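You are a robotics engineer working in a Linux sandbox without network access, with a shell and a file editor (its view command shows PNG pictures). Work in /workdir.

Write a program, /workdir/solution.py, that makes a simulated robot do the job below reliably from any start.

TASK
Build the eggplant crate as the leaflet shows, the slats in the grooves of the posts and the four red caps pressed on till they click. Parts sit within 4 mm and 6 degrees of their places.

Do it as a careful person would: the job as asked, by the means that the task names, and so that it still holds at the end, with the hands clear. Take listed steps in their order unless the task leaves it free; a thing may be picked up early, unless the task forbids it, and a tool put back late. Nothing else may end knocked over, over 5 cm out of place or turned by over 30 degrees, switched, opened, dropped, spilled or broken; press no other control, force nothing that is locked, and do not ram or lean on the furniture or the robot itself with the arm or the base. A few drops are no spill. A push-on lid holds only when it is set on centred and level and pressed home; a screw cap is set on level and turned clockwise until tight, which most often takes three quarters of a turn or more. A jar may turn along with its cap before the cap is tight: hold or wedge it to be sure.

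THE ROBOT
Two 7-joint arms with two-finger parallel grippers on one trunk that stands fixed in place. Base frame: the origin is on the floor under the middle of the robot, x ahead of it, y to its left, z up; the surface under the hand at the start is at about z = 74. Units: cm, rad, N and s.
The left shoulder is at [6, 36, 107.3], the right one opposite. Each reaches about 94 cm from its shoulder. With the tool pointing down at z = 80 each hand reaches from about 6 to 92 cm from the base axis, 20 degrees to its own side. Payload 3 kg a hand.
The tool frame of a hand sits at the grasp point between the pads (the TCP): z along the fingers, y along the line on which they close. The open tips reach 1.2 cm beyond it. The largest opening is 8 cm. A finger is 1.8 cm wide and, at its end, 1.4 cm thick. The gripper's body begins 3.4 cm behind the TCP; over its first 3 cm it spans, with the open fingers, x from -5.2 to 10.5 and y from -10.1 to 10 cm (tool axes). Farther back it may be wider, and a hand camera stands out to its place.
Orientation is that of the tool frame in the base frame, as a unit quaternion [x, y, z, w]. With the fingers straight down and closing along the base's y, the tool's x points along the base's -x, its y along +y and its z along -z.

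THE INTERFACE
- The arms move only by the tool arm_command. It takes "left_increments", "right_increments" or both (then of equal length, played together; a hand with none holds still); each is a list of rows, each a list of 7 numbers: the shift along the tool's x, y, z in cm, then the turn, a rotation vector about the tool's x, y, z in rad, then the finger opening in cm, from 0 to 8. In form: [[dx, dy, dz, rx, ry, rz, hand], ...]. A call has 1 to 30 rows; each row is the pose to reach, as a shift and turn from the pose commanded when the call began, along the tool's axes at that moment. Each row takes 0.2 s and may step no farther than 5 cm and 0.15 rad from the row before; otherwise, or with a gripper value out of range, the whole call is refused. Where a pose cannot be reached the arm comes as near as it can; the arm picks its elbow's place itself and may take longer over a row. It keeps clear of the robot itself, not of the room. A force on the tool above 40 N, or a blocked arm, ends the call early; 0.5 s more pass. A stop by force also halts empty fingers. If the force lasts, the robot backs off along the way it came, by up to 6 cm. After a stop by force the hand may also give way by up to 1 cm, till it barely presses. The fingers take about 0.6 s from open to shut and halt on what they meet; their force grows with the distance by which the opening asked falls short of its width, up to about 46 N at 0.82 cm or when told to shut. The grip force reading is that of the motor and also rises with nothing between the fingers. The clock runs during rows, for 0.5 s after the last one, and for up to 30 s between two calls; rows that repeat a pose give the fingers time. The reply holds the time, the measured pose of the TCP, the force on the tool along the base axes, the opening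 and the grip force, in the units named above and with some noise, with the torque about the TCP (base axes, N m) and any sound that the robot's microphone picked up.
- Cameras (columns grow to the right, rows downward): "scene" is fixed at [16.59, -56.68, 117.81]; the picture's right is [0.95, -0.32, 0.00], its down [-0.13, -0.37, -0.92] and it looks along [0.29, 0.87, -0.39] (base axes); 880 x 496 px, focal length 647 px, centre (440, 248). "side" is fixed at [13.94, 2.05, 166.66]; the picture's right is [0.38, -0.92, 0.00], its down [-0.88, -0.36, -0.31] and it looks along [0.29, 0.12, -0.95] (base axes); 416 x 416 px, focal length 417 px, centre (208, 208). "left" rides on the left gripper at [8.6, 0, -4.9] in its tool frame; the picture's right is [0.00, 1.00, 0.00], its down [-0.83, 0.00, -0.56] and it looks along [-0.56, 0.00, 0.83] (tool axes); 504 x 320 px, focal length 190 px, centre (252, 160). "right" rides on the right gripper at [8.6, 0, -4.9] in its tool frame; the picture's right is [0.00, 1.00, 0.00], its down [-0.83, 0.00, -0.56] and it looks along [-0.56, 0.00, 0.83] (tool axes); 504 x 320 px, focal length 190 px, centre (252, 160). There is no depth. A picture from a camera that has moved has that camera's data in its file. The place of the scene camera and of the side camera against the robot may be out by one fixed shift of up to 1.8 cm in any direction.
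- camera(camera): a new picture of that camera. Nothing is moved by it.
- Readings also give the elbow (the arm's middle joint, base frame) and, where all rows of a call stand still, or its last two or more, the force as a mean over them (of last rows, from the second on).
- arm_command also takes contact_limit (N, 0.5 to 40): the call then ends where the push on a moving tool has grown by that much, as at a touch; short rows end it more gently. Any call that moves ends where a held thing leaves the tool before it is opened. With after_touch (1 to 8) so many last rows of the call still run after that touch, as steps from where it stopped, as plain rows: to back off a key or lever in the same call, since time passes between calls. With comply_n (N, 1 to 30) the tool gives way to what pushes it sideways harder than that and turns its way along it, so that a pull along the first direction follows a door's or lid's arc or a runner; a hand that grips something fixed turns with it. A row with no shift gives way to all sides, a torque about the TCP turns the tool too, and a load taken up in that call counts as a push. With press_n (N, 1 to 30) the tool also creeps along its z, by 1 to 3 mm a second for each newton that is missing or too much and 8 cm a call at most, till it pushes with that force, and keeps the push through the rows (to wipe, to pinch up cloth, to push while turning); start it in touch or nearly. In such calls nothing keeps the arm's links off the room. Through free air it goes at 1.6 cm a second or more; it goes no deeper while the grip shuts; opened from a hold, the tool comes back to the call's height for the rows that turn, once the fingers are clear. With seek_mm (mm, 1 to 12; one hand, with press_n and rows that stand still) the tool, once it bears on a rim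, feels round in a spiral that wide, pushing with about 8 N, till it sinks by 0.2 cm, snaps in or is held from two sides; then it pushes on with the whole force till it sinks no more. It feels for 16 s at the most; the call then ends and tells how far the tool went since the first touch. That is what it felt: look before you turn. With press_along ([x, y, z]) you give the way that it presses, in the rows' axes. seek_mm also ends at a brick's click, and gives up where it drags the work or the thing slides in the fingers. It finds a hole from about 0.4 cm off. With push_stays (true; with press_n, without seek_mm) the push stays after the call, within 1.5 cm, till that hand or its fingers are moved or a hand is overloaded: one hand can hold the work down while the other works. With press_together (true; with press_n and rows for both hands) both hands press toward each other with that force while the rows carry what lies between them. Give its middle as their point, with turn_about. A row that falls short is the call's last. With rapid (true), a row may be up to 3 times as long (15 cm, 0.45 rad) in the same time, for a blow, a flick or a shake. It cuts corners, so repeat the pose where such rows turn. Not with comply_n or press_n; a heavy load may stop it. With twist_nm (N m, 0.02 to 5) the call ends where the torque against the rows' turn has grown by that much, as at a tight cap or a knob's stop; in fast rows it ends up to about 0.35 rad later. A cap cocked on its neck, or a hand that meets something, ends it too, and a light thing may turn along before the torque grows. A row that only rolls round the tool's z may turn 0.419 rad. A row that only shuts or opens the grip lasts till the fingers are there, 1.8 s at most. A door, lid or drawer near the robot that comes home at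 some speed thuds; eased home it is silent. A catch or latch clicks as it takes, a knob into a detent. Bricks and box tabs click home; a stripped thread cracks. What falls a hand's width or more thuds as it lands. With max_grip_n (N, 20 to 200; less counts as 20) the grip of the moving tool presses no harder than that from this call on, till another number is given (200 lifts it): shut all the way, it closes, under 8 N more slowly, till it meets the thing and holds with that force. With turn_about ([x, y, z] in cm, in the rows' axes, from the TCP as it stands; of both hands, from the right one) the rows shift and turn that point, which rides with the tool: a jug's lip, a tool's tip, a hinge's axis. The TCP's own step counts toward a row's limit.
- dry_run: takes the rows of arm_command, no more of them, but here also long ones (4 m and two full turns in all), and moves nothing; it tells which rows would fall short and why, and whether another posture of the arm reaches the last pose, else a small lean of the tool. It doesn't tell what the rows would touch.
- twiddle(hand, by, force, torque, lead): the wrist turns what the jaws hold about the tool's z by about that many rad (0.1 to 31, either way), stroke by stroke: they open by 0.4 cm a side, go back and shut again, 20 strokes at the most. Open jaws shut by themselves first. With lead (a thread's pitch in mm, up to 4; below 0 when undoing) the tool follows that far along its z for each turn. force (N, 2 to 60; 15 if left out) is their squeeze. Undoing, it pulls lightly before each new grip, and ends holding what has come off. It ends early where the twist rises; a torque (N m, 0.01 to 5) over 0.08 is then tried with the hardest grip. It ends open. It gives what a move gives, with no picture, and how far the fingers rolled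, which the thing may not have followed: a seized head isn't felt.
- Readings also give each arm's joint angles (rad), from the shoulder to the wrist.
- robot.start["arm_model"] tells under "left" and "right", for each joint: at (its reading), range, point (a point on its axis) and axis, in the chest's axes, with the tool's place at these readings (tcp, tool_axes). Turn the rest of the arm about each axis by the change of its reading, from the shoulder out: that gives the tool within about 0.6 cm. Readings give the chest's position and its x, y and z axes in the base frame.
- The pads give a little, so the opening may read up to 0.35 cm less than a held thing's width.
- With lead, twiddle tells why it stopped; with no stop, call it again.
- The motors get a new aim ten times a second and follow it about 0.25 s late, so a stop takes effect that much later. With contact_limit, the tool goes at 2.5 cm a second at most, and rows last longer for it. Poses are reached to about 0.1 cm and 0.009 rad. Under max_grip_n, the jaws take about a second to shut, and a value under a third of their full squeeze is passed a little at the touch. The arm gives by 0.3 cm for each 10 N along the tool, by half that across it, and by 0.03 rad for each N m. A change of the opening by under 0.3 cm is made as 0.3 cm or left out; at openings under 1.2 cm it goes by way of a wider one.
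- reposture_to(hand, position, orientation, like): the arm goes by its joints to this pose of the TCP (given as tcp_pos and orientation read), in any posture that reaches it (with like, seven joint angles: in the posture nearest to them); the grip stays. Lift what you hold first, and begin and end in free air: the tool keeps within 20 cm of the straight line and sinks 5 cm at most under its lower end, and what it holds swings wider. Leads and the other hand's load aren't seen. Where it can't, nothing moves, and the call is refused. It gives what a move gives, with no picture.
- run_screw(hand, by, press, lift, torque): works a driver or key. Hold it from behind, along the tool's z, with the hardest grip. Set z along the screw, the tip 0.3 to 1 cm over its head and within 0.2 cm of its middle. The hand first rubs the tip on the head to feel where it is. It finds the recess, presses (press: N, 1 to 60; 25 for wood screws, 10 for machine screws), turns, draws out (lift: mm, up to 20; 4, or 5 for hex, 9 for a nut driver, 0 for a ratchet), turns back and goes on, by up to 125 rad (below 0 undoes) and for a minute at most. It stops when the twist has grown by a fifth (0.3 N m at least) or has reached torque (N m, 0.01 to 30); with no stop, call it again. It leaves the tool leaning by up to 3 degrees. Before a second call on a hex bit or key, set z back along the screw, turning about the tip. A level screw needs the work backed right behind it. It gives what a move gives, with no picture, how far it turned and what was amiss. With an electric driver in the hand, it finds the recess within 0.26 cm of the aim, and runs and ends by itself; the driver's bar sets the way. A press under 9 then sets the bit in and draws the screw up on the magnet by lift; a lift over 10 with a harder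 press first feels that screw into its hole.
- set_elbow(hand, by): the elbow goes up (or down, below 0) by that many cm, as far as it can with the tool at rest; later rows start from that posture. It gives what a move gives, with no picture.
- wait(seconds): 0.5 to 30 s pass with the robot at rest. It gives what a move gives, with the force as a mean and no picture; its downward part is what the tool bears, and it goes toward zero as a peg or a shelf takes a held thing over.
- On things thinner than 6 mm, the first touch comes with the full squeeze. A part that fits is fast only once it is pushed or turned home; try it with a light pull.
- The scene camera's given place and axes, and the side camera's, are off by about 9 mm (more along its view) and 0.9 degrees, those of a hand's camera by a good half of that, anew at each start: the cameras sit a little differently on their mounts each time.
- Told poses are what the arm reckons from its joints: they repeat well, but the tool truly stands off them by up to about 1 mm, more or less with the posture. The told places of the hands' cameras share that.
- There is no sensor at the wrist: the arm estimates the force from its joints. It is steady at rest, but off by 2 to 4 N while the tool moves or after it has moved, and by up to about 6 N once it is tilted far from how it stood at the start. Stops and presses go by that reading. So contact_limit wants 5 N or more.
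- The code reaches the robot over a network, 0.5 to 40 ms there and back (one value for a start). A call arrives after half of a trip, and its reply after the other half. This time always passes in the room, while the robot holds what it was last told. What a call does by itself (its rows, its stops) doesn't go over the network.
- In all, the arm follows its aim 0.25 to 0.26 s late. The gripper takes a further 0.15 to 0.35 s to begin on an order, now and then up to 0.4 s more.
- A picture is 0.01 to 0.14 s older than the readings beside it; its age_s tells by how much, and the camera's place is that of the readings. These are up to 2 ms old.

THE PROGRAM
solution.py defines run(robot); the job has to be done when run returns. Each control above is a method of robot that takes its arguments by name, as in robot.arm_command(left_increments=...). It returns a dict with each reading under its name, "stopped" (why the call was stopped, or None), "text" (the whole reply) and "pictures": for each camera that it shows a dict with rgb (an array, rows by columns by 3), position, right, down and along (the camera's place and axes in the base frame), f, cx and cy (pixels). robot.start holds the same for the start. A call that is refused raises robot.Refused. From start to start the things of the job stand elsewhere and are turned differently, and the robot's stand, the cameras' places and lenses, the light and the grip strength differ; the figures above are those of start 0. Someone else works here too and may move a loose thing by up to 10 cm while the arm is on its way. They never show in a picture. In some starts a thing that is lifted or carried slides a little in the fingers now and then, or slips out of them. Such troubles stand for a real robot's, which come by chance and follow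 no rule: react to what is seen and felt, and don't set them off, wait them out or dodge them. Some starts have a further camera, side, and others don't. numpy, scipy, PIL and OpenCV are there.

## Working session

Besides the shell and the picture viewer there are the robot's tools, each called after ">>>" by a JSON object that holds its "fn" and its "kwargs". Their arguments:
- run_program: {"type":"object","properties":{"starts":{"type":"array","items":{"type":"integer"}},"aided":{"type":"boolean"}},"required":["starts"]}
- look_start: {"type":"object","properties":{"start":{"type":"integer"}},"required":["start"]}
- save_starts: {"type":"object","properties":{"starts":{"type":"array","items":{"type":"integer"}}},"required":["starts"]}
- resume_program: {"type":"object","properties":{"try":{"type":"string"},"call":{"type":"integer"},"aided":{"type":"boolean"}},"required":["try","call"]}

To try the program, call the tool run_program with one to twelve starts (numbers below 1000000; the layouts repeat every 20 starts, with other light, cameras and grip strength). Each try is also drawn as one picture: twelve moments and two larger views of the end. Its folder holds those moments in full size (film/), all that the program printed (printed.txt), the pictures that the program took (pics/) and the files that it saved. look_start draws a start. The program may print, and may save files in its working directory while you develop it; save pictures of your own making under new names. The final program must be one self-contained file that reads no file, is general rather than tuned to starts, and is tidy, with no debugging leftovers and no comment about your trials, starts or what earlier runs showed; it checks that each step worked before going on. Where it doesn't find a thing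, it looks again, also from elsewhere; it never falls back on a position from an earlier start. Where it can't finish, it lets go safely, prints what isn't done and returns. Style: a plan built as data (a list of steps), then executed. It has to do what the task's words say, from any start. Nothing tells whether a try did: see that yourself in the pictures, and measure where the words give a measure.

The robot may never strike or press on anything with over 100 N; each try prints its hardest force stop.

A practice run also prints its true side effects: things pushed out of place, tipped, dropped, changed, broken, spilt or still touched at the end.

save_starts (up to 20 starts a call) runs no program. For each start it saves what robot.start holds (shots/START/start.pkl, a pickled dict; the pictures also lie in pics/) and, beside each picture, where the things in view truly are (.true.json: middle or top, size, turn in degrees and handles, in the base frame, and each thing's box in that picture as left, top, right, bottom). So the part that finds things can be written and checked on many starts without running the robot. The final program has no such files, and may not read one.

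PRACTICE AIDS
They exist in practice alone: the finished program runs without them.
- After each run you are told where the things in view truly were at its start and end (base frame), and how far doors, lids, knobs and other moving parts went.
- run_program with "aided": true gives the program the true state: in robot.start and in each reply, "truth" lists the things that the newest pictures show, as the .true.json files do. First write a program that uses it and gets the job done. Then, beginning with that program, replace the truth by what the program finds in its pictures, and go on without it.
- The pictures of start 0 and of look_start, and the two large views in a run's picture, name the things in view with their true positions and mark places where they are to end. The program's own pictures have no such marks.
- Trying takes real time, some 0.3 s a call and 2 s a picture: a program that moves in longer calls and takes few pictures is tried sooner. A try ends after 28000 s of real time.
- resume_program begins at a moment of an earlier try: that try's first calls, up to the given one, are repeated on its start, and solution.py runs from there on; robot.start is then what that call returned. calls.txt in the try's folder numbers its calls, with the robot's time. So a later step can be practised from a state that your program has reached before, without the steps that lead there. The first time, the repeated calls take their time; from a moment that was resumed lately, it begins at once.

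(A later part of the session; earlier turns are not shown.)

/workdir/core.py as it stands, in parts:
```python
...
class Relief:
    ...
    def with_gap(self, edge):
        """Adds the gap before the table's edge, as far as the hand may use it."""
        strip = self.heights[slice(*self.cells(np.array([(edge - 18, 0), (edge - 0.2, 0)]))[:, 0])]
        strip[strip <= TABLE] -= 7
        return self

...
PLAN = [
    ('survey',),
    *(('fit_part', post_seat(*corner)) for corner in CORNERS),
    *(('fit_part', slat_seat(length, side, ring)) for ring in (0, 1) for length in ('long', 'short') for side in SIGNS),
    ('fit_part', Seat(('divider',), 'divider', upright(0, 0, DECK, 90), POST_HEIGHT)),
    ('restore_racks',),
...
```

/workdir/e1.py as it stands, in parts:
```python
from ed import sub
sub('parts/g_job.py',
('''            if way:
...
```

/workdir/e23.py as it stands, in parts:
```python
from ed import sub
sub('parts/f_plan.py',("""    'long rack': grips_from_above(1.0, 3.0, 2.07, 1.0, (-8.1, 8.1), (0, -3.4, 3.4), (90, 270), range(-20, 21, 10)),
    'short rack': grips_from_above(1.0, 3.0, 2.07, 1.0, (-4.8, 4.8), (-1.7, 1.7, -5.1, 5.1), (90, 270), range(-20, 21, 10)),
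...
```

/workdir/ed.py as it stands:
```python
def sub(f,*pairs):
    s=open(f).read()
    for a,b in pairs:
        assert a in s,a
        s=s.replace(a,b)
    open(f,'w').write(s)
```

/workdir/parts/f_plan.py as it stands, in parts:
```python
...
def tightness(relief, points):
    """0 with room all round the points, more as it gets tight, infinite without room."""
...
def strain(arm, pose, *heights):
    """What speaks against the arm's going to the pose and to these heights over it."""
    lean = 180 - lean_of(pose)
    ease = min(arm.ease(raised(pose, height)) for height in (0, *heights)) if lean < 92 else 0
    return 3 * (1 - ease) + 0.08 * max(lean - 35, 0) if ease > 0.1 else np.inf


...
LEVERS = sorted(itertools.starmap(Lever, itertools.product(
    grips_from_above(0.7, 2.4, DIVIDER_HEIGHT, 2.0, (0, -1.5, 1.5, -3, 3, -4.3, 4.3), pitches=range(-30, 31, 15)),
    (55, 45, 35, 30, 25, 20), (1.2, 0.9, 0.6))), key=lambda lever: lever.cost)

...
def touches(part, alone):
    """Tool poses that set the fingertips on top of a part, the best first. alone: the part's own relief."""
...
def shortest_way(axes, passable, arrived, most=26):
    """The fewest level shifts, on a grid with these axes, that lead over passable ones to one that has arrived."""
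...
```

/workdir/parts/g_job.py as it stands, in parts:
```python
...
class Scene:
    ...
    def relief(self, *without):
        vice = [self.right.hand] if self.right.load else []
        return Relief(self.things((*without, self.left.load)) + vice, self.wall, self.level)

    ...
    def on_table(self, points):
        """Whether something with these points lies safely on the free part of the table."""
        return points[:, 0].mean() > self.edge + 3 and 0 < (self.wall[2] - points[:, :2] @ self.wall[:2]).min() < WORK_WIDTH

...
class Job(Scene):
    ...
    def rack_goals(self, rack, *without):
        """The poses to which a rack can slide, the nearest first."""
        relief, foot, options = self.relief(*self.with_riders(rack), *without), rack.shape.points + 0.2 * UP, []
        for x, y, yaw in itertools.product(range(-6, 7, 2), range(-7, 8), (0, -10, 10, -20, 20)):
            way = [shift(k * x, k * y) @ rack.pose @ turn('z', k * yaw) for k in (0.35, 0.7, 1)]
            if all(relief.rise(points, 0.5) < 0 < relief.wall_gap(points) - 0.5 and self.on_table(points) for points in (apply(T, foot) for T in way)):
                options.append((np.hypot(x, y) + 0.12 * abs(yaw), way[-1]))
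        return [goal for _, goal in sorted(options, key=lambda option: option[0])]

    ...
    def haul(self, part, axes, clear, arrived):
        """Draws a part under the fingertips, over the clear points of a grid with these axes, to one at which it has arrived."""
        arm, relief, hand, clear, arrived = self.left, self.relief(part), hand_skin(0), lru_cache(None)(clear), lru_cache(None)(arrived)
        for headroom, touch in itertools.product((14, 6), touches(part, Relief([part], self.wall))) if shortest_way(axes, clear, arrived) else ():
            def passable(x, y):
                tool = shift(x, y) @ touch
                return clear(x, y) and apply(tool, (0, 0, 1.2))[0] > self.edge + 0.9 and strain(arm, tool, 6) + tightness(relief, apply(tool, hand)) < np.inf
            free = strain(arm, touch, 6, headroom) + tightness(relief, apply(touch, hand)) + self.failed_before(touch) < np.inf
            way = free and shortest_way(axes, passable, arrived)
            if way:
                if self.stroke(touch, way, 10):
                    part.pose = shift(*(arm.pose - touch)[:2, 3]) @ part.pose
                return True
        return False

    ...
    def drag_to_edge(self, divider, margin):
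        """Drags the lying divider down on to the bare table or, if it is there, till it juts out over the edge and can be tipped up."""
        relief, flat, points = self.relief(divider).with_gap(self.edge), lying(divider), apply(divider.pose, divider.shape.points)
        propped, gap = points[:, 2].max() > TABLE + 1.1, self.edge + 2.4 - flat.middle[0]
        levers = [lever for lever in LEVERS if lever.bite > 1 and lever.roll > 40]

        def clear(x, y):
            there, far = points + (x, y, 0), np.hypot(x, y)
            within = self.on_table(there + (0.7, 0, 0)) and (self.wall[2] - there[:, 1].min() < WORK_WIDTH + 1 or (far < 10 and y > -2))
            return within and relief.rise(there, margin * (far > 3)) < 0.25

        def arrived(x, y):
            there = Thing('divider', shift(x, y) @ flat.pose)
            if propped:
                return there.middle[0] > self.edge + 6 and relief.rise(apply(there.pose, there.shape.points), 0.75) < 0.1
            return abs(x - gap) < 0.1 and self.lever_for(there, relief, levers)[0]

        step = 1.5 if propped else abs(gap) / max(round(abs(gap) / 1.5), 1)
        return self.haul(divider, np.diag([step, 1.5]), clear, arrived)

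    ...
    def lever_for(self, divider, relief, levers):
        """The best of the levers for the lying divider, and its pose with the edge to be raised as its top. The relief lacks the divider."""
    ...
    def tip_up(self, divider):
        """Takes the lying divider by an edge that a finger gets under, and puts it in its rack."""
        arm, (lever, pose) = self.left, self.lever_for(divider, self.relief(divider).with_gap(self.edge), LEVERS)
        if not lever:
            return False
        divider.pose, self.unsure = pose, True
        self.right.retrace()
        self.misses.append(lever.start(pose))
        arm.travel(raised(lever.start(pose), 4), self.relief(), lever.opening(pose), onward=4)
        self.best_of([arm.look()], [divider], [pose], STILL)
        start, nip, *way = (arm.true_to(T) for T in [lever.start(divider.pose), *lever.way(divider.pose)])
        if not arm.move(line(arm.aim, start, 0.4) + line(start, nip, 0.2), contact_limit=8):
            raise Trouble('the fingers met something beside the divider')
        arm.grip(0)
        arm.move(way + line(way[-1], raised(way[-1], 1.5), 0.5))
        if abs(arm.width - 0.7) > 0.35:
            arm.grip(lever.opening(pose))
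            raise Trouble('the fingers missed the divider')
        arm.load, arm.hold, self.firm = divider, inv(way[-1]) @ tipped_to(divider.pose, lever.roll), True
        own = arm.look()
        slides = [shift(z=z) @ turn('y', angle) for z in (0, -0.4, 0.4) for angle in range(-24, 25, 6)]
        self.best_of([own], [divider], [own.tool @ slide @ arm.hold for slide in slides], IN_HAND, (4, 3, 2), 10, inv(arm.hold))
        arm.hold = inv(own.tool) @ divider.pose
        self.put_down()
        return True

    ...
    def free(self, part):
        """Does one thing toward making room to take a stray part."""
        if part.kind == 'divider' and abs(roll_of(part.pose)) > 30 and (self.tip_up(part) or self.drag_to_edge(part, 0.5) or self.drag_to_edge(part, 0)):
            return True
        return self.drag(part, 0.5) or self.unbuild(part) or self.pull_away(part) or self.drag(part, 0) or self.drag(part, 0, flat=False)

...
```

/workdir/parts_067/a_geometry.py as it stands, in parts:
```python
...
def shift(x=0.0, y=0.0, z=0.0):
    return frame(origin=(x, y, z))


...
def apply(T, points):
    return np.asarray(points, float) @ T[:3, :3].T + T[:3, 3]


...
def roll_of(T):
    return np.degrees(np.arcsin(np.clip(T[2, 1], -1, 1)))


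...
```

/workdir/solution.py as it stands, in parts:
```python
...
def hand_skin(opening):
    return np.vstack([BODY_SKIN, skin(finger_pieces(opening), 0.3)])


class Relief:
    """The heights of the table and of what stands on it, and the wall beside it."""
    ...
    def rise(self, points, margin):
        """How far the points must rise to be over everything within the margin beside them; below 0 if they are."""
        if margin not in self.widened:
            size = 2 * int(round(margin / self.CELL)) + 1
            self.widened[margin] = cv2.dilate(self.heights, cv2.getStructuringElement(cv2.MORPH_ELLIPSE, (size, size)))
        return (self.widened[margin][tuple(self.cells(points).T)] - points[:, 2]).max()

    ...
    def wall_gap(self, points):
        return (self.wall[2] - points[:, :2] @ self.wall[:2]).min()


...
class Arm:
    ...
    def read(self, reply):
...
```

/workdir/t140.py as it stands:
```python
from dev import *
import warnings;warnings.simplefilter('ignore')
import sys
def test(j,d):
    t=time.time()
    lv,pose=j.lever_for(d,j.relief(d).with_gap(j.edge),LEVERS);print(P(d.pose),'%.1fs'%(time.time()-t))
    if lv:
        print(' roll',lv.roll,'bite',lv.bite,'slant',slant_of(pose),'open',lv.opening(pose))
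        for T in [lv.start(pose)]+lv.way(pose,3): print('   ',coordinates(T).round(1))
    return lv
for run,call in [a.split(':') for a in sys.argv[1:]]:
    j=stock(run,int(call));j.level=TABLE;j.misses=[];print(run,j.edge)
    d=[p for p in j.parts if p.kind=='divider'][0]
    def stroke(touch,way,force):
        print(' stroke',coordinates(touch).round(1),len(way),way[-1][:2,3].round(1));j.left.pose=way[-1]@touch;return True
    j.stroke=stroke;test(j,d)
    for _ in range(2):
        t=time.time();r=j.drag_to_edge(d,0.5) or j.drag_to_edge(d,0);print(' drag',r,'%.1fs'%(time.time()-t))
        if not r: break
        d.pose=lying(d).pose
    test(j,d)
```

```bash
cd /workdir; grep -v "^     fit" runs/075_start228/log.txt | grep -v "best \(post\|cap\|long\|short\|floor\)" | grep -v "w 8.0" | cut -c1-260 | head -80
```

```text
== drag_to_edge divider  #0 t 0
  #2 l (69.16 -17.03 81.18|175.6 20.5 0.0) err [0.05, -0.01, 0.02] w 0.0 F [1.4, 1.85, 0.55] ey 18  
  #3 l (69.18 -17.13 78.00|175.6 20.5 -0.1) err [0.07, -0.11, 1.34] w 0.0 F [2.7, 0.1, -0.6] ey 18 {'contact_limit': 7} stopped in row 12 (left hand): the force on the tool changed by as much as was asked; the commanded pose now lies on the row's line, as far 
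  #4 l (57.26 -15.49 75.45|175.6 20.5 0.0) err [0.08, 0.14, -2.55] w 0.0 F [1.26, 4.86, 8.63] ey 19 {'press_n': 10, 'press_along': [-0.3505957758894115, 0.0017329479225136127, 0.9365252793277923]} 
== take_stock #4 t 7
  #5 l (57.16 -15.50 80.80|175.4 20.2 -0.1) err [-0.1, -0.01, -0.65] w 0.0 F [-0.06, 1.37, 0.11] ey 20  
     truth #10 OFF divider [65.4, -16.8, 75.7] d[5.1, -1.1, -0.1] tilt 90
     best divider (60.57 -11.93 77.09|175.2 0.0 -110.5) d [0.02 0.20 0.07|1.0 0.4 -0.7] 0.27
     best divider (65.09 -12.75 75.76|-174.5 14.1 -90.2) d [8.82 26.53 -0.02|-90.0 8.6 13.5] 0.93
     best divider (65.08 -12.75 75.76|-174.5 14.1 -90.2) d [0.00 -0.00 -0.00|-0.0 -0.0 -0.0] 0.93
     best divider (65.09 -12.74 75.71|-174.7 14.0 -90.1) d [0.00 0.05 -0.00|0.1 0.1 -0.1] 0.91
     best divider (65.10 -12.74 75.71|-174.7 13.9 -90.1) d [-0.00 0.00 -0.00|0.0 0.0 -0.0] 0.92
   NOTE stock: missing [] astray [('divider', [65.5, -16.8, 75.7], 90)]
== tip_up divider #44 t 82
== drag_to_edge divider  #44 t 83
  #46 l (62.11 -17.11 79.79|-174.5 0.1 0.3) err [-0.0, 0.03, -0.01] w 0.0 F [-0.09, 0.3, -0.14] ey 19  
  #47 l (62.14 -17.18 76.67|-174.5 0.1 0.3) err [0.03, -0.04, 1.37] w 0.0 F [-0.7, -1.4, 1.3] ey 19 {'contact_limit': 7} stopped in row 11 (left hand): the force on the tool changed by as much as was asked; the commanded pose now lies on the row's line, as far
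  #48 l (56.12 -17.13 75.90|-174.5 0.2 0.4) err [-0.02, 0.05, -0.77] w 0.0 F [-0.18, 0.58, 6.59] ey 20 {'press_n': 10, 'press_along': [-0.0017094615196213197, -0.006088082254089964, 0.9999800062980165]} 
FREE (65.10 -12.74 75.71|-174.7 13.9 -90.1) True
== take_stock #48 t 95
  #49 l (56.14 -17.13 81.49|-174.5 -0.0 0.2) err [0.02, 0.0, -0.41] w 0.0 F [0.48, 1.87, 1.56] ey 21  
     truth #53 OFF divider [61.0, -16.7, 74.3] d[1.5, 0.1, -1.4] tilt 90
     best divider (59.24 -12.82 75.58|-174.9 13.5 -90.0) d [-0.09 0.16 0.10|0.2 0.2 -0.4] 0.39
     best divider (60.62 -12.67 74.43|-174.0 -0.1 -90.8) d [13.28 26.28 -1.35|-90.7 -2.9 2.8] 0.99
     best divider (60.62 -12.67 74.43|-174.0 -0.1 -90.8) d [0.00 0.00 -0.00|0.0 -0.0 -0.0] 0.98
     best divider (60.63 -12.69 74.35|-174.0 0.4 -90.4) d [-0.01 0.08 0.02|0.4 0.0 0.4] 0.99
     best divider (60.63 -12.69 74.35|-174.0 0.3 -90.4) d [-0.00 0.00 -0.00|0.0 -0.0 -0.0] 0.99
   NOTE stock: missing [] astray [('divider', [61.1, -16.8, 74.3], 90)]
== tip_up divider #87 t 175
== drag_to_edge divider  #87 t 177
  #89 l (61.05 -16.78 78.84|-174.2 0.0 0.0) err [-0.01, -0.01, -0.05] w 0.0 F [1.05, 1.1, -0.55] ey 21  
  #90 l (61.06 -16.86 75.90|-174.2 0.0 0.0) err [0.0, -0.09, 1.51] w 0.0 F [0.8, 0.5, 0.3] ey 20 {'contact_limit': 7} stopped in row 10 (left hand): the force on the tool changed by as much as was asked; the commanded pose now lies on the row's line, as far al
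  #91 l (47.44 -15.36 75.92|-174.2 0.2 0.2) err [0.29, 0.0, 0.02] w 0.0 F [3.84, 1.32, 10.09] ey 23 {'press_n': 10, 'press_along': [-0.0, -0.0, 0.9999999999999999]} 
FREE (60.63 -12.69 74.35|-174.0 0.3 -90.4) True
== take_stock #91 t 192
  #92 l (47.15 -15.26 81.29|-174.2 0.0 0.0) err [-0.0, 0.1, -0.61] w 0.0 F [1.81, -0.05, -0.72] ey 25  
     best divider (46.94 -11.18 74.35|-173.5 0.4 -90.4) d [0.06 -0.01 -0.11|-0.0 -0.5 0.0] 0.97
     best divider (46.90 -11.15 74.33|-173.4 0.4 -90.1) d [0.09 0.02 -0.14|0.3 -0.6 0.1] 0.97
     best divider (46.90 -11.15 74.33|-173.4 0.4 -90.1) d [0.00 -0.00 -0.00|-0.0 -0.0 0.0] 0.97
   NOTE stock: missing [] astray [('divider', [47.4, -15.2, 74.3], 90)]
== tip_up divider #130 t 254
  #132 l (52.98 17.98 103.99|-44.9 9.7 0.1) err [-0.02, -0.02, -0.01] w 2.65 F [0.69, 0.63, -0.71] ey 32  
  #133 swing left 1 [-0.6, -0.0, 1.0] -> [-0.1, -0.0, 0.5] ey 33 
!! Trouble in tip_up the left hand has no free way
TROUBLE the left hand has no free way
== take_stock #133 t 271
  #134 l (53.00 18.00 104.06|-45.0 10.0 -0.2) err [0.01, -0.01, 0.06] w 2.65 F [-0.7, 0.65, -0.68] ey 33  
  #136 l (50.01 18.05 93.47|0.1 9.8 0.1) err [0.07, 0.04, 0.08] w 7.95 F [0.71, 1.45, -1.27] ey 33  
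  #139 l (53.06 18.03 93.75|64.9 19.9 -0.2) err [0.06, 0.01, 0.09] w 7.95 F [0.27, 0.94, -0.25] ey 34  
  #142 l (50.72 21.97 93.08|-60.0 4.7 0.3) err [0.01, 0.01, 0.02] w 7.95 F [0.9, -0.03, -0.45] ey 34  
  #145 l (54.50 20.63 93.44|-119.8 10.3 0.3) err [-0.02, -0.02, 0.05] w 7.95 F [0.96, 0.01, -1.54] ey 34  
  #148 l (43.97 17.99 110.01|-0.0 19.9 -0.2) err [-0.03, -0.01, 0.01] w 7.95 F [0.23, -0.08, -1.07] ey 31  
  #151 l (60.01 17.98 110.05|0.0 14.9 0.0) err [0.01, -0.02, 0.05] w 7.95 F [0.56, 0.04, -0.99] ey 35  
     best divider (47.89 -19.34 74.32|-173.4 0.8 89.4) d [-0.03 0.00 -0.05|-0.4 -0.0 -0.4] 0.97
  #154 l (47.28 -15.25 85.37|-0.0 9.8 -0.1) err [0.08, -0.03, 0.04] w 7.95 F [0.31, 0.41, -0.32] ey 22  
  #157 l (48.17 -13.66 85.25|64.9 20.0 0.0) err [0.06, -0.01, 0.06] w 7.95 F [2.01, 1.19, 0.03] ey 24  
  #160 l (46.86 -14.25 85.26|-59.9 4.8 0.3) err [0.05, -0.01, -0.01] w 7.95 F [0.78, 0.02, -0.11] ey 23  
  #163 l (47.55 -15.08 85.32|-120.0 10.1 -0.0) err [0.08, -0.01, -0.01] w 7.95 F [0.91, 1.28, -0.83] ey 23  
  #166 l (44.79 -15.24 85.08|180.0 25.1 -0.1) err [0.09, -0.02, 0.08] w 7.95 F [0.54, 1.65, -0.07] ey 24  
     best divider (47.86 -19.29 74.31|-173.4 0.3 89.9) d [-0.01 -0.01 -0.00|0.0 -0.0 0.1] 0.96
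     best divider (47.86 -19.29 74.31|-173.4 0.4 89.9) d [0.00 0.00 0.00|0.0 0.0 -0.0] 0.96
   NOTE stock: missing [] astray [('divider', [47.4, -15.2, 74.3], 90)]
== tip_up divider #167 t 333
  #169 l (52.98 18.03 104.03|-44.9 9.6 0.0) err [-0.02, 0.03, 0.03] w 2.73 F [0.63, 0.44, -1.65] ey 33  
  #170 swing left 1 [-0.5, -0.0, 0.9] -> [-0.5, -0.0, 0.9] ey 33 
  #171 l (52.98 18.03 104.03|-44.9 10.1 -0.2) err [0.0, 0.01, 0.0] w 2.73 F [0.66, -1.13, -1.41] ey 33  
  #172 swing left 1 [-0.5, -0.0, 0.9] -> [-1.1, -0.1, 1.5] ey 30 
  #174 l (41.93 -10.39 79.82|19.1 -8.8 -55.7) err [-0.05, 0.06, -0.03] w 2.73 F [0.82, 0.78, 1.03] ey 11  
     best divider (47.90 -19.28 74.33|-173.4 0.2 90.0) d [-0.04 0.02 0.00|0.0 0.0 0.2] 0.94
  #176 l (42.59 -11.88 74.78|19.1 -8.8 -55.7) err [-0.08, 0.14, -0.02] w 2.73 F [-0.34, 0.81, 0.77] ey 8 {'contact_limit': 8} 
  #177 l (42.57 -12.04 75.22|19.0 -8.5 -57.7) err [-0.1, -0.02, 0.42] w 1.15 F [-0.48, 1.15, 8.15] ey 8  
  #178 l (42.87 -13.25 80.05|18.7 -9.0 -54.4) err [0.08, -0.04, -0.55] w 0.6 F [-0.11, 1.6, 0.5] ey 10  
     truth #179 LOAD d[-0.07, -0.09, -0.08] tilt 125/53.3
     best divider (48.80 -19.40 75.08|-172.1 0.8 53.5) d [3.11 0.10 -1.40|0.1 -22.6 0.0] 0.86
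== put_down #179 t 379
  #180 l (42.86 -13.17 83.10|18.7 -9.0 -54.4) err [-0.01, 0.08, 0.05] w 0.6 F [0.17, 0.43, 0.15] ey 12  
  #182 l (69.51 -3.50 86.88|-6.9 -13.9 -0.1) err [-0.04, 0.02, 0.07] w 0.6 F [0.49, 0.63, -0.54] ey 9  
     truth #185 LOAD d[0.5, -0.02, -0.29] tilt 179/0.4
     best divider (74.25 -4.14 78.40|173.3 0.2 0.2) d [0.23 0.01 0.06|0.1 -0.1 -0.1] 0.77
     best divider (73.82 -4.11 78.50|173.2 -0.1 0.2) d [0.66 0.02 0.16|0.1 -0.4 -0.2] 0.96
```

```bash
cd /workdir && awk '{print length}' good_067.py | sort -n | tail -3; grep -n "def on_table" -A6 parts/g_job.py; python - <<'EOF'
from ed import sub
sub('parts/g_job.py',
('''        arm, relief, hand, clear, arrived = self.left, self.relief(part), hand_skin(0), lru_cache(None)(clear), lru_cache(None)(arrived)
        for headroom, touch in itertools.product((14, 6), touches(part, Relief([part], self.wall))) if shortest_way(axes, clear, arrived) else ():
            def passable(x, y):
                tool = shift(x, y) @ touch
                return clear(x, y) and apply(tool, (0, 0, 1.2))[0] > self.edge + 0.9 and strain(arm, tool, 6) + tightness(relief, apply(tool, hand)) < np.inf
''','''        arm, relief, hand = self.left, self.relief(part), hand_skin(0)
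        clear, arrived = lru_cache(maxsize=None)(clear), lru_cache(maxsize=None)(arrived)
        if not shortest_way(axes, clear, arrived):
            return False
        for headroom, touch in itertools.product((14, 6), touches(part, Relief([part], self.wall))):
            def passable(x, y):
                tool = shift(x, y) @ touch
                backed = apply(tool, (0, 0, 1.2))[0] > self.edge + 0.9
                return backed and clear(x, y) and strain(arm, tool, 6) + tightness(relief, apply(tool, hand)) < np.inf
'''),
('''        levers = [lever for lever in LEVERS if lever.bite > 1 and lever.roll > 40]
''','''        step = 1.5 if propped or abs(gap) < 0.75 else abs(gap / round(gap / 1.5))
        levers = [lever for lever in LEVERS if lever.bite > 1 and lever.roll > 40]
'''),
('''            return abs(x - gap) < 0.1 and self.lever_for(there, relief, levers)[0]

        step = 1.5 if propped else abs(gap) / max(round(abs(gap) / 1.5), 1)
''','''            return abs(x - gap) < step / 2 and self.lever_for(there, relief, levers)[0]

'''),
('''        if part.kind == 'divider' and abs(roll_of(part.pose)) > 30 and (self.tip_up(part) or self.drag_to_edge(part, 0.5) or self.drag_to_edge(part, 0)):
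            return True
''','''        if part.kind == 'divider' and abs(roll_of(part.pose)) > 30:
            if self.tip_up(part) or self.drag_to_edge(part, 0.5) or self.drag_to_edge(part, 0):
                return True
'''),
('''        arm, (lever, pose) = self.left, self.lever_for(divider, self.relief(divider).with_gap(self.edge), LEVERS)
        if not lever:
            return False
        divider.pose, self.unsure = pose, True
''','''        lever, pose = self.lever_for(divider, self.relief(divider).with_gap(self.edge), LEVERS)
        if not lever:
            return False
        arm, divider.pose, self.unsure = self.left, pose, True
'''))
sub('parts/f_plan.py',('(55, 45, 35, 30, 25, 20)','(55, 45, 35, 30, 25, 20)'))
EOF
python build.py; awk 'length>150{print FILENAME": "FNR": "length}' parts/*.py; python t140.py 068_start228:786 029_start128:821 033_start141:1365 | grep -v "^    "; cp good_067.py solution.py; grep -n "def roll_of" -A3 parts/a_geometry.py; grep -n "def failed_before" -A5 parts/g_job.py;  grep -n "def astray" -A14 parts/g_job.py
```

```text
146
146
151
62:    def on_table(self, points):
63-        """Whether something with these points lies safely on the free part of the table."""
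64-        return points[:, 0].mean() > self.edge + 3 and 0 < (self.wall[2] - points[:, :2] @ self.wall[:2]).min() < WORK_WIDTH
65-
66-    def astray(self, part):
67-        """Whether a part is anywhere but in a rack, in its seat or, if it is a cap, upright beside the crate."""
68-        return part not in self.base and (part.kind != 'cap' or lean_of(part.pose) > 10 or self.in_crate(part))
parts/g_job.py: 748: 151
068_start228 44.75
(72.44 -13.46 77.30|175.3 0.8 -111.5) 1.4s
 roll 30 bite 1.2 slant 68.51828272093795 open 2.8
 stroke [ 69.1 -17.   78.2 175.3  -1.6 -19.9] 8 [-12.    1.5]
 drag True 0.3s
 stroke [ 60.2 -15.8  75.9 175.5   0.   -0. ] 9 [-13.   0.]
 drag True 0.5s
(47.47 -11.68 74.35|175.5 0.0 -90.0) 1.0s
 roll 45 bite 1.2 slant 90.00000000034163 open 3.2
029_start128 44.75
(74.74 -10.68 76.32|172.6 0.3 -90.3) 0.9s
 stroke [ 71.2 -14.4  78.1 172.6  -2.6 -19.8] 9 [-13.5   3. ]
 drag True 0.4s
 stroke [ 60.7 -11.7  75.9 172.6   0.   -0. ] 9 [-13.6   0. ]
 drag True 0.5s
(47.68 -7.68 74.35|172.6 0.0 -90.0) 0.9s
 roll 45 bite 1.2 slant 90.00000000951519 open 3.2
033_start141 24.75
(50.15 -4.87 74.98|-110.9 -1.2 78.7) 1.2s
 roll 30 bite 0.9 slant 78.7102673023616 open 3.1
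 drag False 0.1s
(50.15 -4.87 74.98|-110.9 -1.2 78.7) 1.1s
 roll 30 bite 0.9 slant 78.7102673023616 open 3.1
71:def roll_of(T):
72-    return np.degrees(np.arcsin(np.clip(T[2, 1], -1, 1)))
73-
74-
439:    def failed_before(self, tool):
440-        """What speaks against a tool pose at or near which things have failed; after twice it isn't tried again."""
441-        times = sum(np.exp(-distance / 3 - angle / 15) for distance, angle in (apart(tool, T) for T in self.misses))
442-        return 8 * times if times < 1.5 else np.inf
443-
444-    def destination(self, part, grip, seats, relief, limit=np.inf):
66:    def astray(self, part):
67-        """Whether a part is anywhere but in a rack, in its seat or, if it is a cap, upright beside the crate."""
68-        return part not in self.base and (part.kind != 'cap' or lean_of(part.pose) > 10 or self.in_crate(part))
69-
70-    def seat_pose(self, seat):
71-        """Where the seat is now: slats and caps go by the posts as these truly stand."""
72-        pose = self.fixtures[seat.base].pose @ seat.pose if seat.base else seat.pose
73-        posts = [self.seated[name].pose for name in seat.posts if name in self.seated]
74-        if len(posts) == 1 and seat.kind == 'cap':
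75-            return posts[0] @ shift(z=POST_HEIGHT - CAP_DEPTH)
76-        if len(posts) == 2:
77-            a, b = (apply(inv(pose) @ post, (0, 0, POST_HEIGHT)) for post in posts)
78-            return pose @ upright(*(a + b)[:2] / 2, 0, np.degrees(np.arctan((b - a)[1] / (b - a)[0])))
79-        return pose
80-
```

```bash
cd /workdir && sed -n 748p parts/g_job.py | cut -c1-80; cat > scr2.py <<'EOF'
REREAD=True
DROPS=dict(p={'divider':0.8},most=2,salt=1)
PLAN[:]=PLAN[:14]
EOF
python build.py hooks.py runs/068_start228/stock_call786.pkl scr2.py
```

```text
            if all(relief.rise(points, 0.5) < 0 < relief.wall_gap(points) - 0.5 
```

>>> {"fn": "resume_program", "kwargs": {"try": "068_start228", "call": 786, "aided": true}}

```text
start 228: the program ran to its end; ended at 2479 s after 368 calls; force stops 0; side effects: none; picture: runs/076_start228/film.png
truly, at the start (base frame, cm): crate floor middle [72.6, 14.5, 75.6], turned -88.0 degrees; corner post middle [56.0, 23.9, 80.1], turned -94.0 degrees; corner post middle [55.7, 18.5, 80.1], turned -4.0 degrees; corner post middle [55.3, 13.1, 80.1], turned -94.0 degrees; corner post middle [55.0, 7.8, 80.1], turned 176.0 degrees; long slat middle [65.8, 41.4, 77.0], turned 1.0 degrees; short slat middle [74.8, -0.7, 77.0], turned -7.0 degrees; long slat middle [65.9, 38.0, 77.0], turned 1.0 degrees; short slat middle [74.4, -4.0, 77.0], turned -7.0 degrees; long slat middle [65.9, 34.6, 77.0], turned 1.0 degrees; short slat middle [74.0, -7.4, 77.0], turned -7.0 degrees; long slat middle [66.0, 31.2, 77.0], turned 1.0 degrees; short slat middle [73.6, -10.8, 77.0], turned -7.0 degrees; divider middle [73.2, -14.2, 78.9], turned -7.0 degrees; corner cap middle [76.6, 48.4, 74.8], turned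 -167.0 degrees; corner cap middle [50.5, 6.8, 75.2], turned 97.0 degrees
truly, at the end (base frame, cm): crate floor middle [72.7, 14.2, 75.6], turned -88.0 degrees; corner post middle [66.1, 23.4, 80.0], turned -88.0 degrees; corner post middle [66.9, 4.4, 80.0], turned 2.0 degrees; corner post middle [78.5, 23.9, 80.0], turned -178.0 degrees; corner post middle [79.3, 4.9, 80.0], turned 92.0 degrees; long slat middle [79.0, 14.4, 78.0], turned -87.0 degrees; short slat middle [73.2, 4.6, 78.0], turned -177.0 degrees; long slat middle [66.6, 13.9, 78.0], turned -87.0 degrees; short slat middle [72.4, 23.6, 78.0], turned 2.0 degrees; long slat middle [66.6, 13.9, 82.4], turned -87.0 degrees; short slat middle [72.4, 23.7, 82.4], turned 2.0 degrees; long slat middle [78.9, 14.4, 82.4], turned -87.0 degrees; short slat middle [73.2, 4.7, 82.4], turned 3.0 degrees; divider middle [72.8, 14.2, 79.9], turned 3.0 degrees; corner cap middle [76.6, 48.4, 74.8], turned -167.0 degrees; corner cap middle [50.5, 6.8, 75.2], turned 97.0 degrees
Mishap: the divider slipped out of the fingers
Mishap: the divider slipped out of the fingers
time 843
```

```bash
cd /workdir; grep "^==\|NOTE\|^!!\|choose\|LOAD" runs/076_start228/log.txt | cut -c1-200 | head -70
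```

```text
== fit_part ('divider',) #0 t 0
== take_stock #0 t 0
   NOTE stock: missing [] astray [('divider', [72.2, -17.3, 75.8], 111)]
   NOTE choose: none [('divider', '(72.45 -13.46 77.29|175.2 0.8 -111.4)')]
== tip_up divider #40 t 71
     truth #47 LOAD d[-0.21, 0.01, -0.13] tilt 151/28.2
== put_down #47 t 97
     truth #53 LOAD d[0.06, -0.06, -0.11] tilt 178/0.4
== take_stock #60 t 129
   NOTE stock: missing [] astray []
   choose 0.3 ('divider',) w0.7   divider (74.83 -0.84 74.79|-7.2 -0.1 -0.0) at [75, -1, 82, 173, -1, -10] put [73, 14, 83, -178, 1, -10] open 2.4 0.1s
NOTE drop divider row 6 of 16
!! Trouble in fit_part the divider slipped out of the fingers
== recover #96 t 212
== take_stock #96 t 212
   NOTE stock: missing [] astray [('divider', [77.0, 2.3, 78.0], 180)]
== fit_part ('divider',) #135 t 297
   NOTE choose: none [('divider', '(76.97 2.25 82.11|178.7 -0.2 179.9)')]
== drag divider  #135 t 298
== unbuild divider #135 t 298
   choose 5.1 rack w0.7   short slat (73.18 4.62 80.19|-177.5 -0.0 -0.1) at [71, 5, 84, -177, 1, -10] put [71, -11, 78, 173, -1, -10] open 1.9 1.6s
   NOTE   choose 3.1 rack w0.7   divider (76.97 2.25 82.11|178.7 -0.2 179.9) at [73, 2, 81, 179, 0, 0] put [70, 0, 82, 173, 0, 0] open 2.0 0.7s
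     truth #168 LOAD d[-0.1, -0.03, -0.15] tilt 180/179.6
== take_stock #175 t 404
   NOTE stock: missing [] astray []
   choose 7.0 ('short slat', -1, 1) w0.7   short slat (73.70 -10.87 74.77|-6.2 0.1 0.2) at [71, -11, 78, -7, 4, -10] put [70, 5, 84, 3, 0, -10] open 2.2 1.2s
== shift_divider  ('short slat', -1, 1)  #200 t 462
   choose 7.0 ('short slat', -1, 1) w0.7   short slat (73.70 -10.87 74.77|-6.2 0.1 0.2) at [71, -11, 78, -7, 4, -10] put [70, 5, 84, 3, 0, -10] open 2.2 1.4s
   choose 3.5 ('short slat', -1, 1) w0.7   short slat (73.70 -10.87 74.77|-6.2 0.1 0.2) at [72, -11, 78, 174, -3, -25] put [71, 5, 84, -177, 1, -25] open 1.9 1.1s
== slide divider  #200 t 464
   choose 3.8 ('short slat', -1, 1) w0.7   short slat (73.74 -10.88 74.77|-6.4 0.1 0.2) at [71, -11, 78, 174, -2, -20] put [71, 5, 84, -177, 1, -20] open 1.9 1.1s
     truth #221 LOAD d[-0.03, -0.01, -0.08] tilt 0/0.2
   choose 3.9 ('divider',) w0.7   divider (79.42 -1.19 74.72|-6.6 -0.1 0.1) at [77, -1, 82, -7, -2, -15] put [71, 14, 83, 2, 1, -15] open 2.4 0.2s
NOTE drop divider row 6 of 16
!! Trouble in fit_part the divider slipped out of the fingers
== recover #238 t 570
== take_stock #238 t 570
   NOTE stock: missing [] astray [('divider', [80.4, 1.6, 78.0], 1)]
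== fit_part ('divider',) #279 t 656
   NOTE   choose 13.6 rack w0.7  shallow divider (80.39 1.63 73.91|-4.5 0.6 0.3) at [85, 1, 83, -176, 2, -30] put [79, -5, 84, 173, -3, -30] open 2.0 1.0s
     truth #290 LOAD d[-0.02, -0.05, -0.11] tilt 179/0.3
     truth #295 LOAD d[-0.0, -0.08, -0.09] tilt 179/0.6
     truth #302 LOAD d[-0.09, -0.0, 0.01] tilt 179/0.3
     truth #307 LOAD d[-0.02, -0.04, -0.07] tilt 179/0.4
     truth #314 LOAD d[-0.01, -0.04, 0.02] tilt 179/0.4
== take_stock #321 t 731
   NOTE stock: missing [] astray []
   choose 1.1 ('divider',) w0.7   divider (74.95 -5.06 74.78|-8.5 -0.1 0.0) at [73, -5, 82, 172, -1, -10] put [71, 14, 83, -177, 0, -10] open 2.4 0.2s
     truth #361 LOAD d[-0.1, 0.0, -0.08] tilt 180/0.2
```

```bash
cd /workdir && python - <<'EOF'
from ed import sub
sub('parts/g_job.py',('''            if all(relief.rise(points, 0.5) < 0 < relief.wall_gap(points) - 0.5 and self.on_table(points) for points in (apply(T, foot) for T in way)):
''','''            feet = (apply(T, foot) for T in way)
            if all(relief.rise(points, 0.5) < 0 < relief.wall_gap(points) - 0.5 and self.on_table(points) for points in feet):
'''))
EOF
python build.py && python -m py_compile solution.py && wc -l solution.py && head -30 solution.py && grep -n -i "open(\|pickle\|truth\|say(\|debug\|trial\|start [0-9]\|print(" solution.py; python - <<'EOF'
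import ast,re
src=open('solution.py').read();t=ast.parse(src)
names=[n.name for n in ast.walk(t) if isinstance(n,(ast.FunctionDef,ast.ClassDef))]+[x.id for n in t.body if isinstance(n,ast.Assign) for tg in n.targets for x in ast.walk(tg) if isinstance(x,ast.Name)]+[a.asname or a.name for n in t.body if isinstance(n,(ast.Import,ast.ImportFrom)) for a in n.names]
print('unused:',[n for n in names if len(re.findall(r'\b%s\b'%n,src))<2])
import solution;print(len(solution.LEVERS))
EOF
rm -rf parts_077 && cp -r parts parts_077 && cp solution.py cand_077.py && python t140.py 068_start228:786 | grep -v "^    "
```

```text
2570 solution.py
"""Builds the eggplant crate: floor, posts, two rings of slats, divider, caps.

Lengths are in cm, angles in degrees unless a name says otherwise. A pose is a 4 x 4 matrix.
"""
import copy
import itertools
from collections import namedtuple
from contextlib import suppress
from functools import lru_cache

import cv2
import numpy as np
from scipy.ndimage import distance_transform_edt, gaussian_filter1d
from scipy.spatial import ConvexHull, cKDTree
from scipy.spatial.transform import Rotation


# ------------------------------------------------------------------ geometry

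UP = np.array([0.0, 0.0, 1.0])
DOWN = np.diag([-1.0, 1.0, -1.0])
SIGNS = (-1, 1)


def unit(v):
    return v / (np.linalg.norm(v, axis=-1, keepdims=True) + 1e-12)


def frame(axes=np.eye(3), origin=(0, 0, 0)):
    T = np.eye(4)
1634:    def is_open(self, seat):
1938:        seats = [seat for seat in SEATS if seat.kind == part.kind and self.is_open(seat)]
1963:            if part.kind != 'cap' and self.is_open(seat) and self.sits_in(part, seat):
2554:        print('Not done:', ', '.join(seat.kind for seat in SEATS if seat.name not in self.seated) or 'clearing the hands')
2567:            print('Mishap:', trouble)
unused: []
1260
068_start228 44.75
(72.44 -13.46 77.30|175.3 0.8 -111.5) 1.8s
 roll 30 bite 1.2 slant 68.51828272093795 open 2.8
 stroke [ 69.1 -17.   78.2 175.3  -1.6 -19.9] 8 [-12.    1.5]
 drag True 0.3s
 stroke [ 60.2 -15.8  75.9 175.5   0.   -0. ] 9 [-13.   0.]
 drag True 0.4s
(47.47 -11.68 74.35|175.5 0.0 -90.0) 0.8s
 roll 45 bite 1.2 slant 90.00000000034163 open 3.2
```

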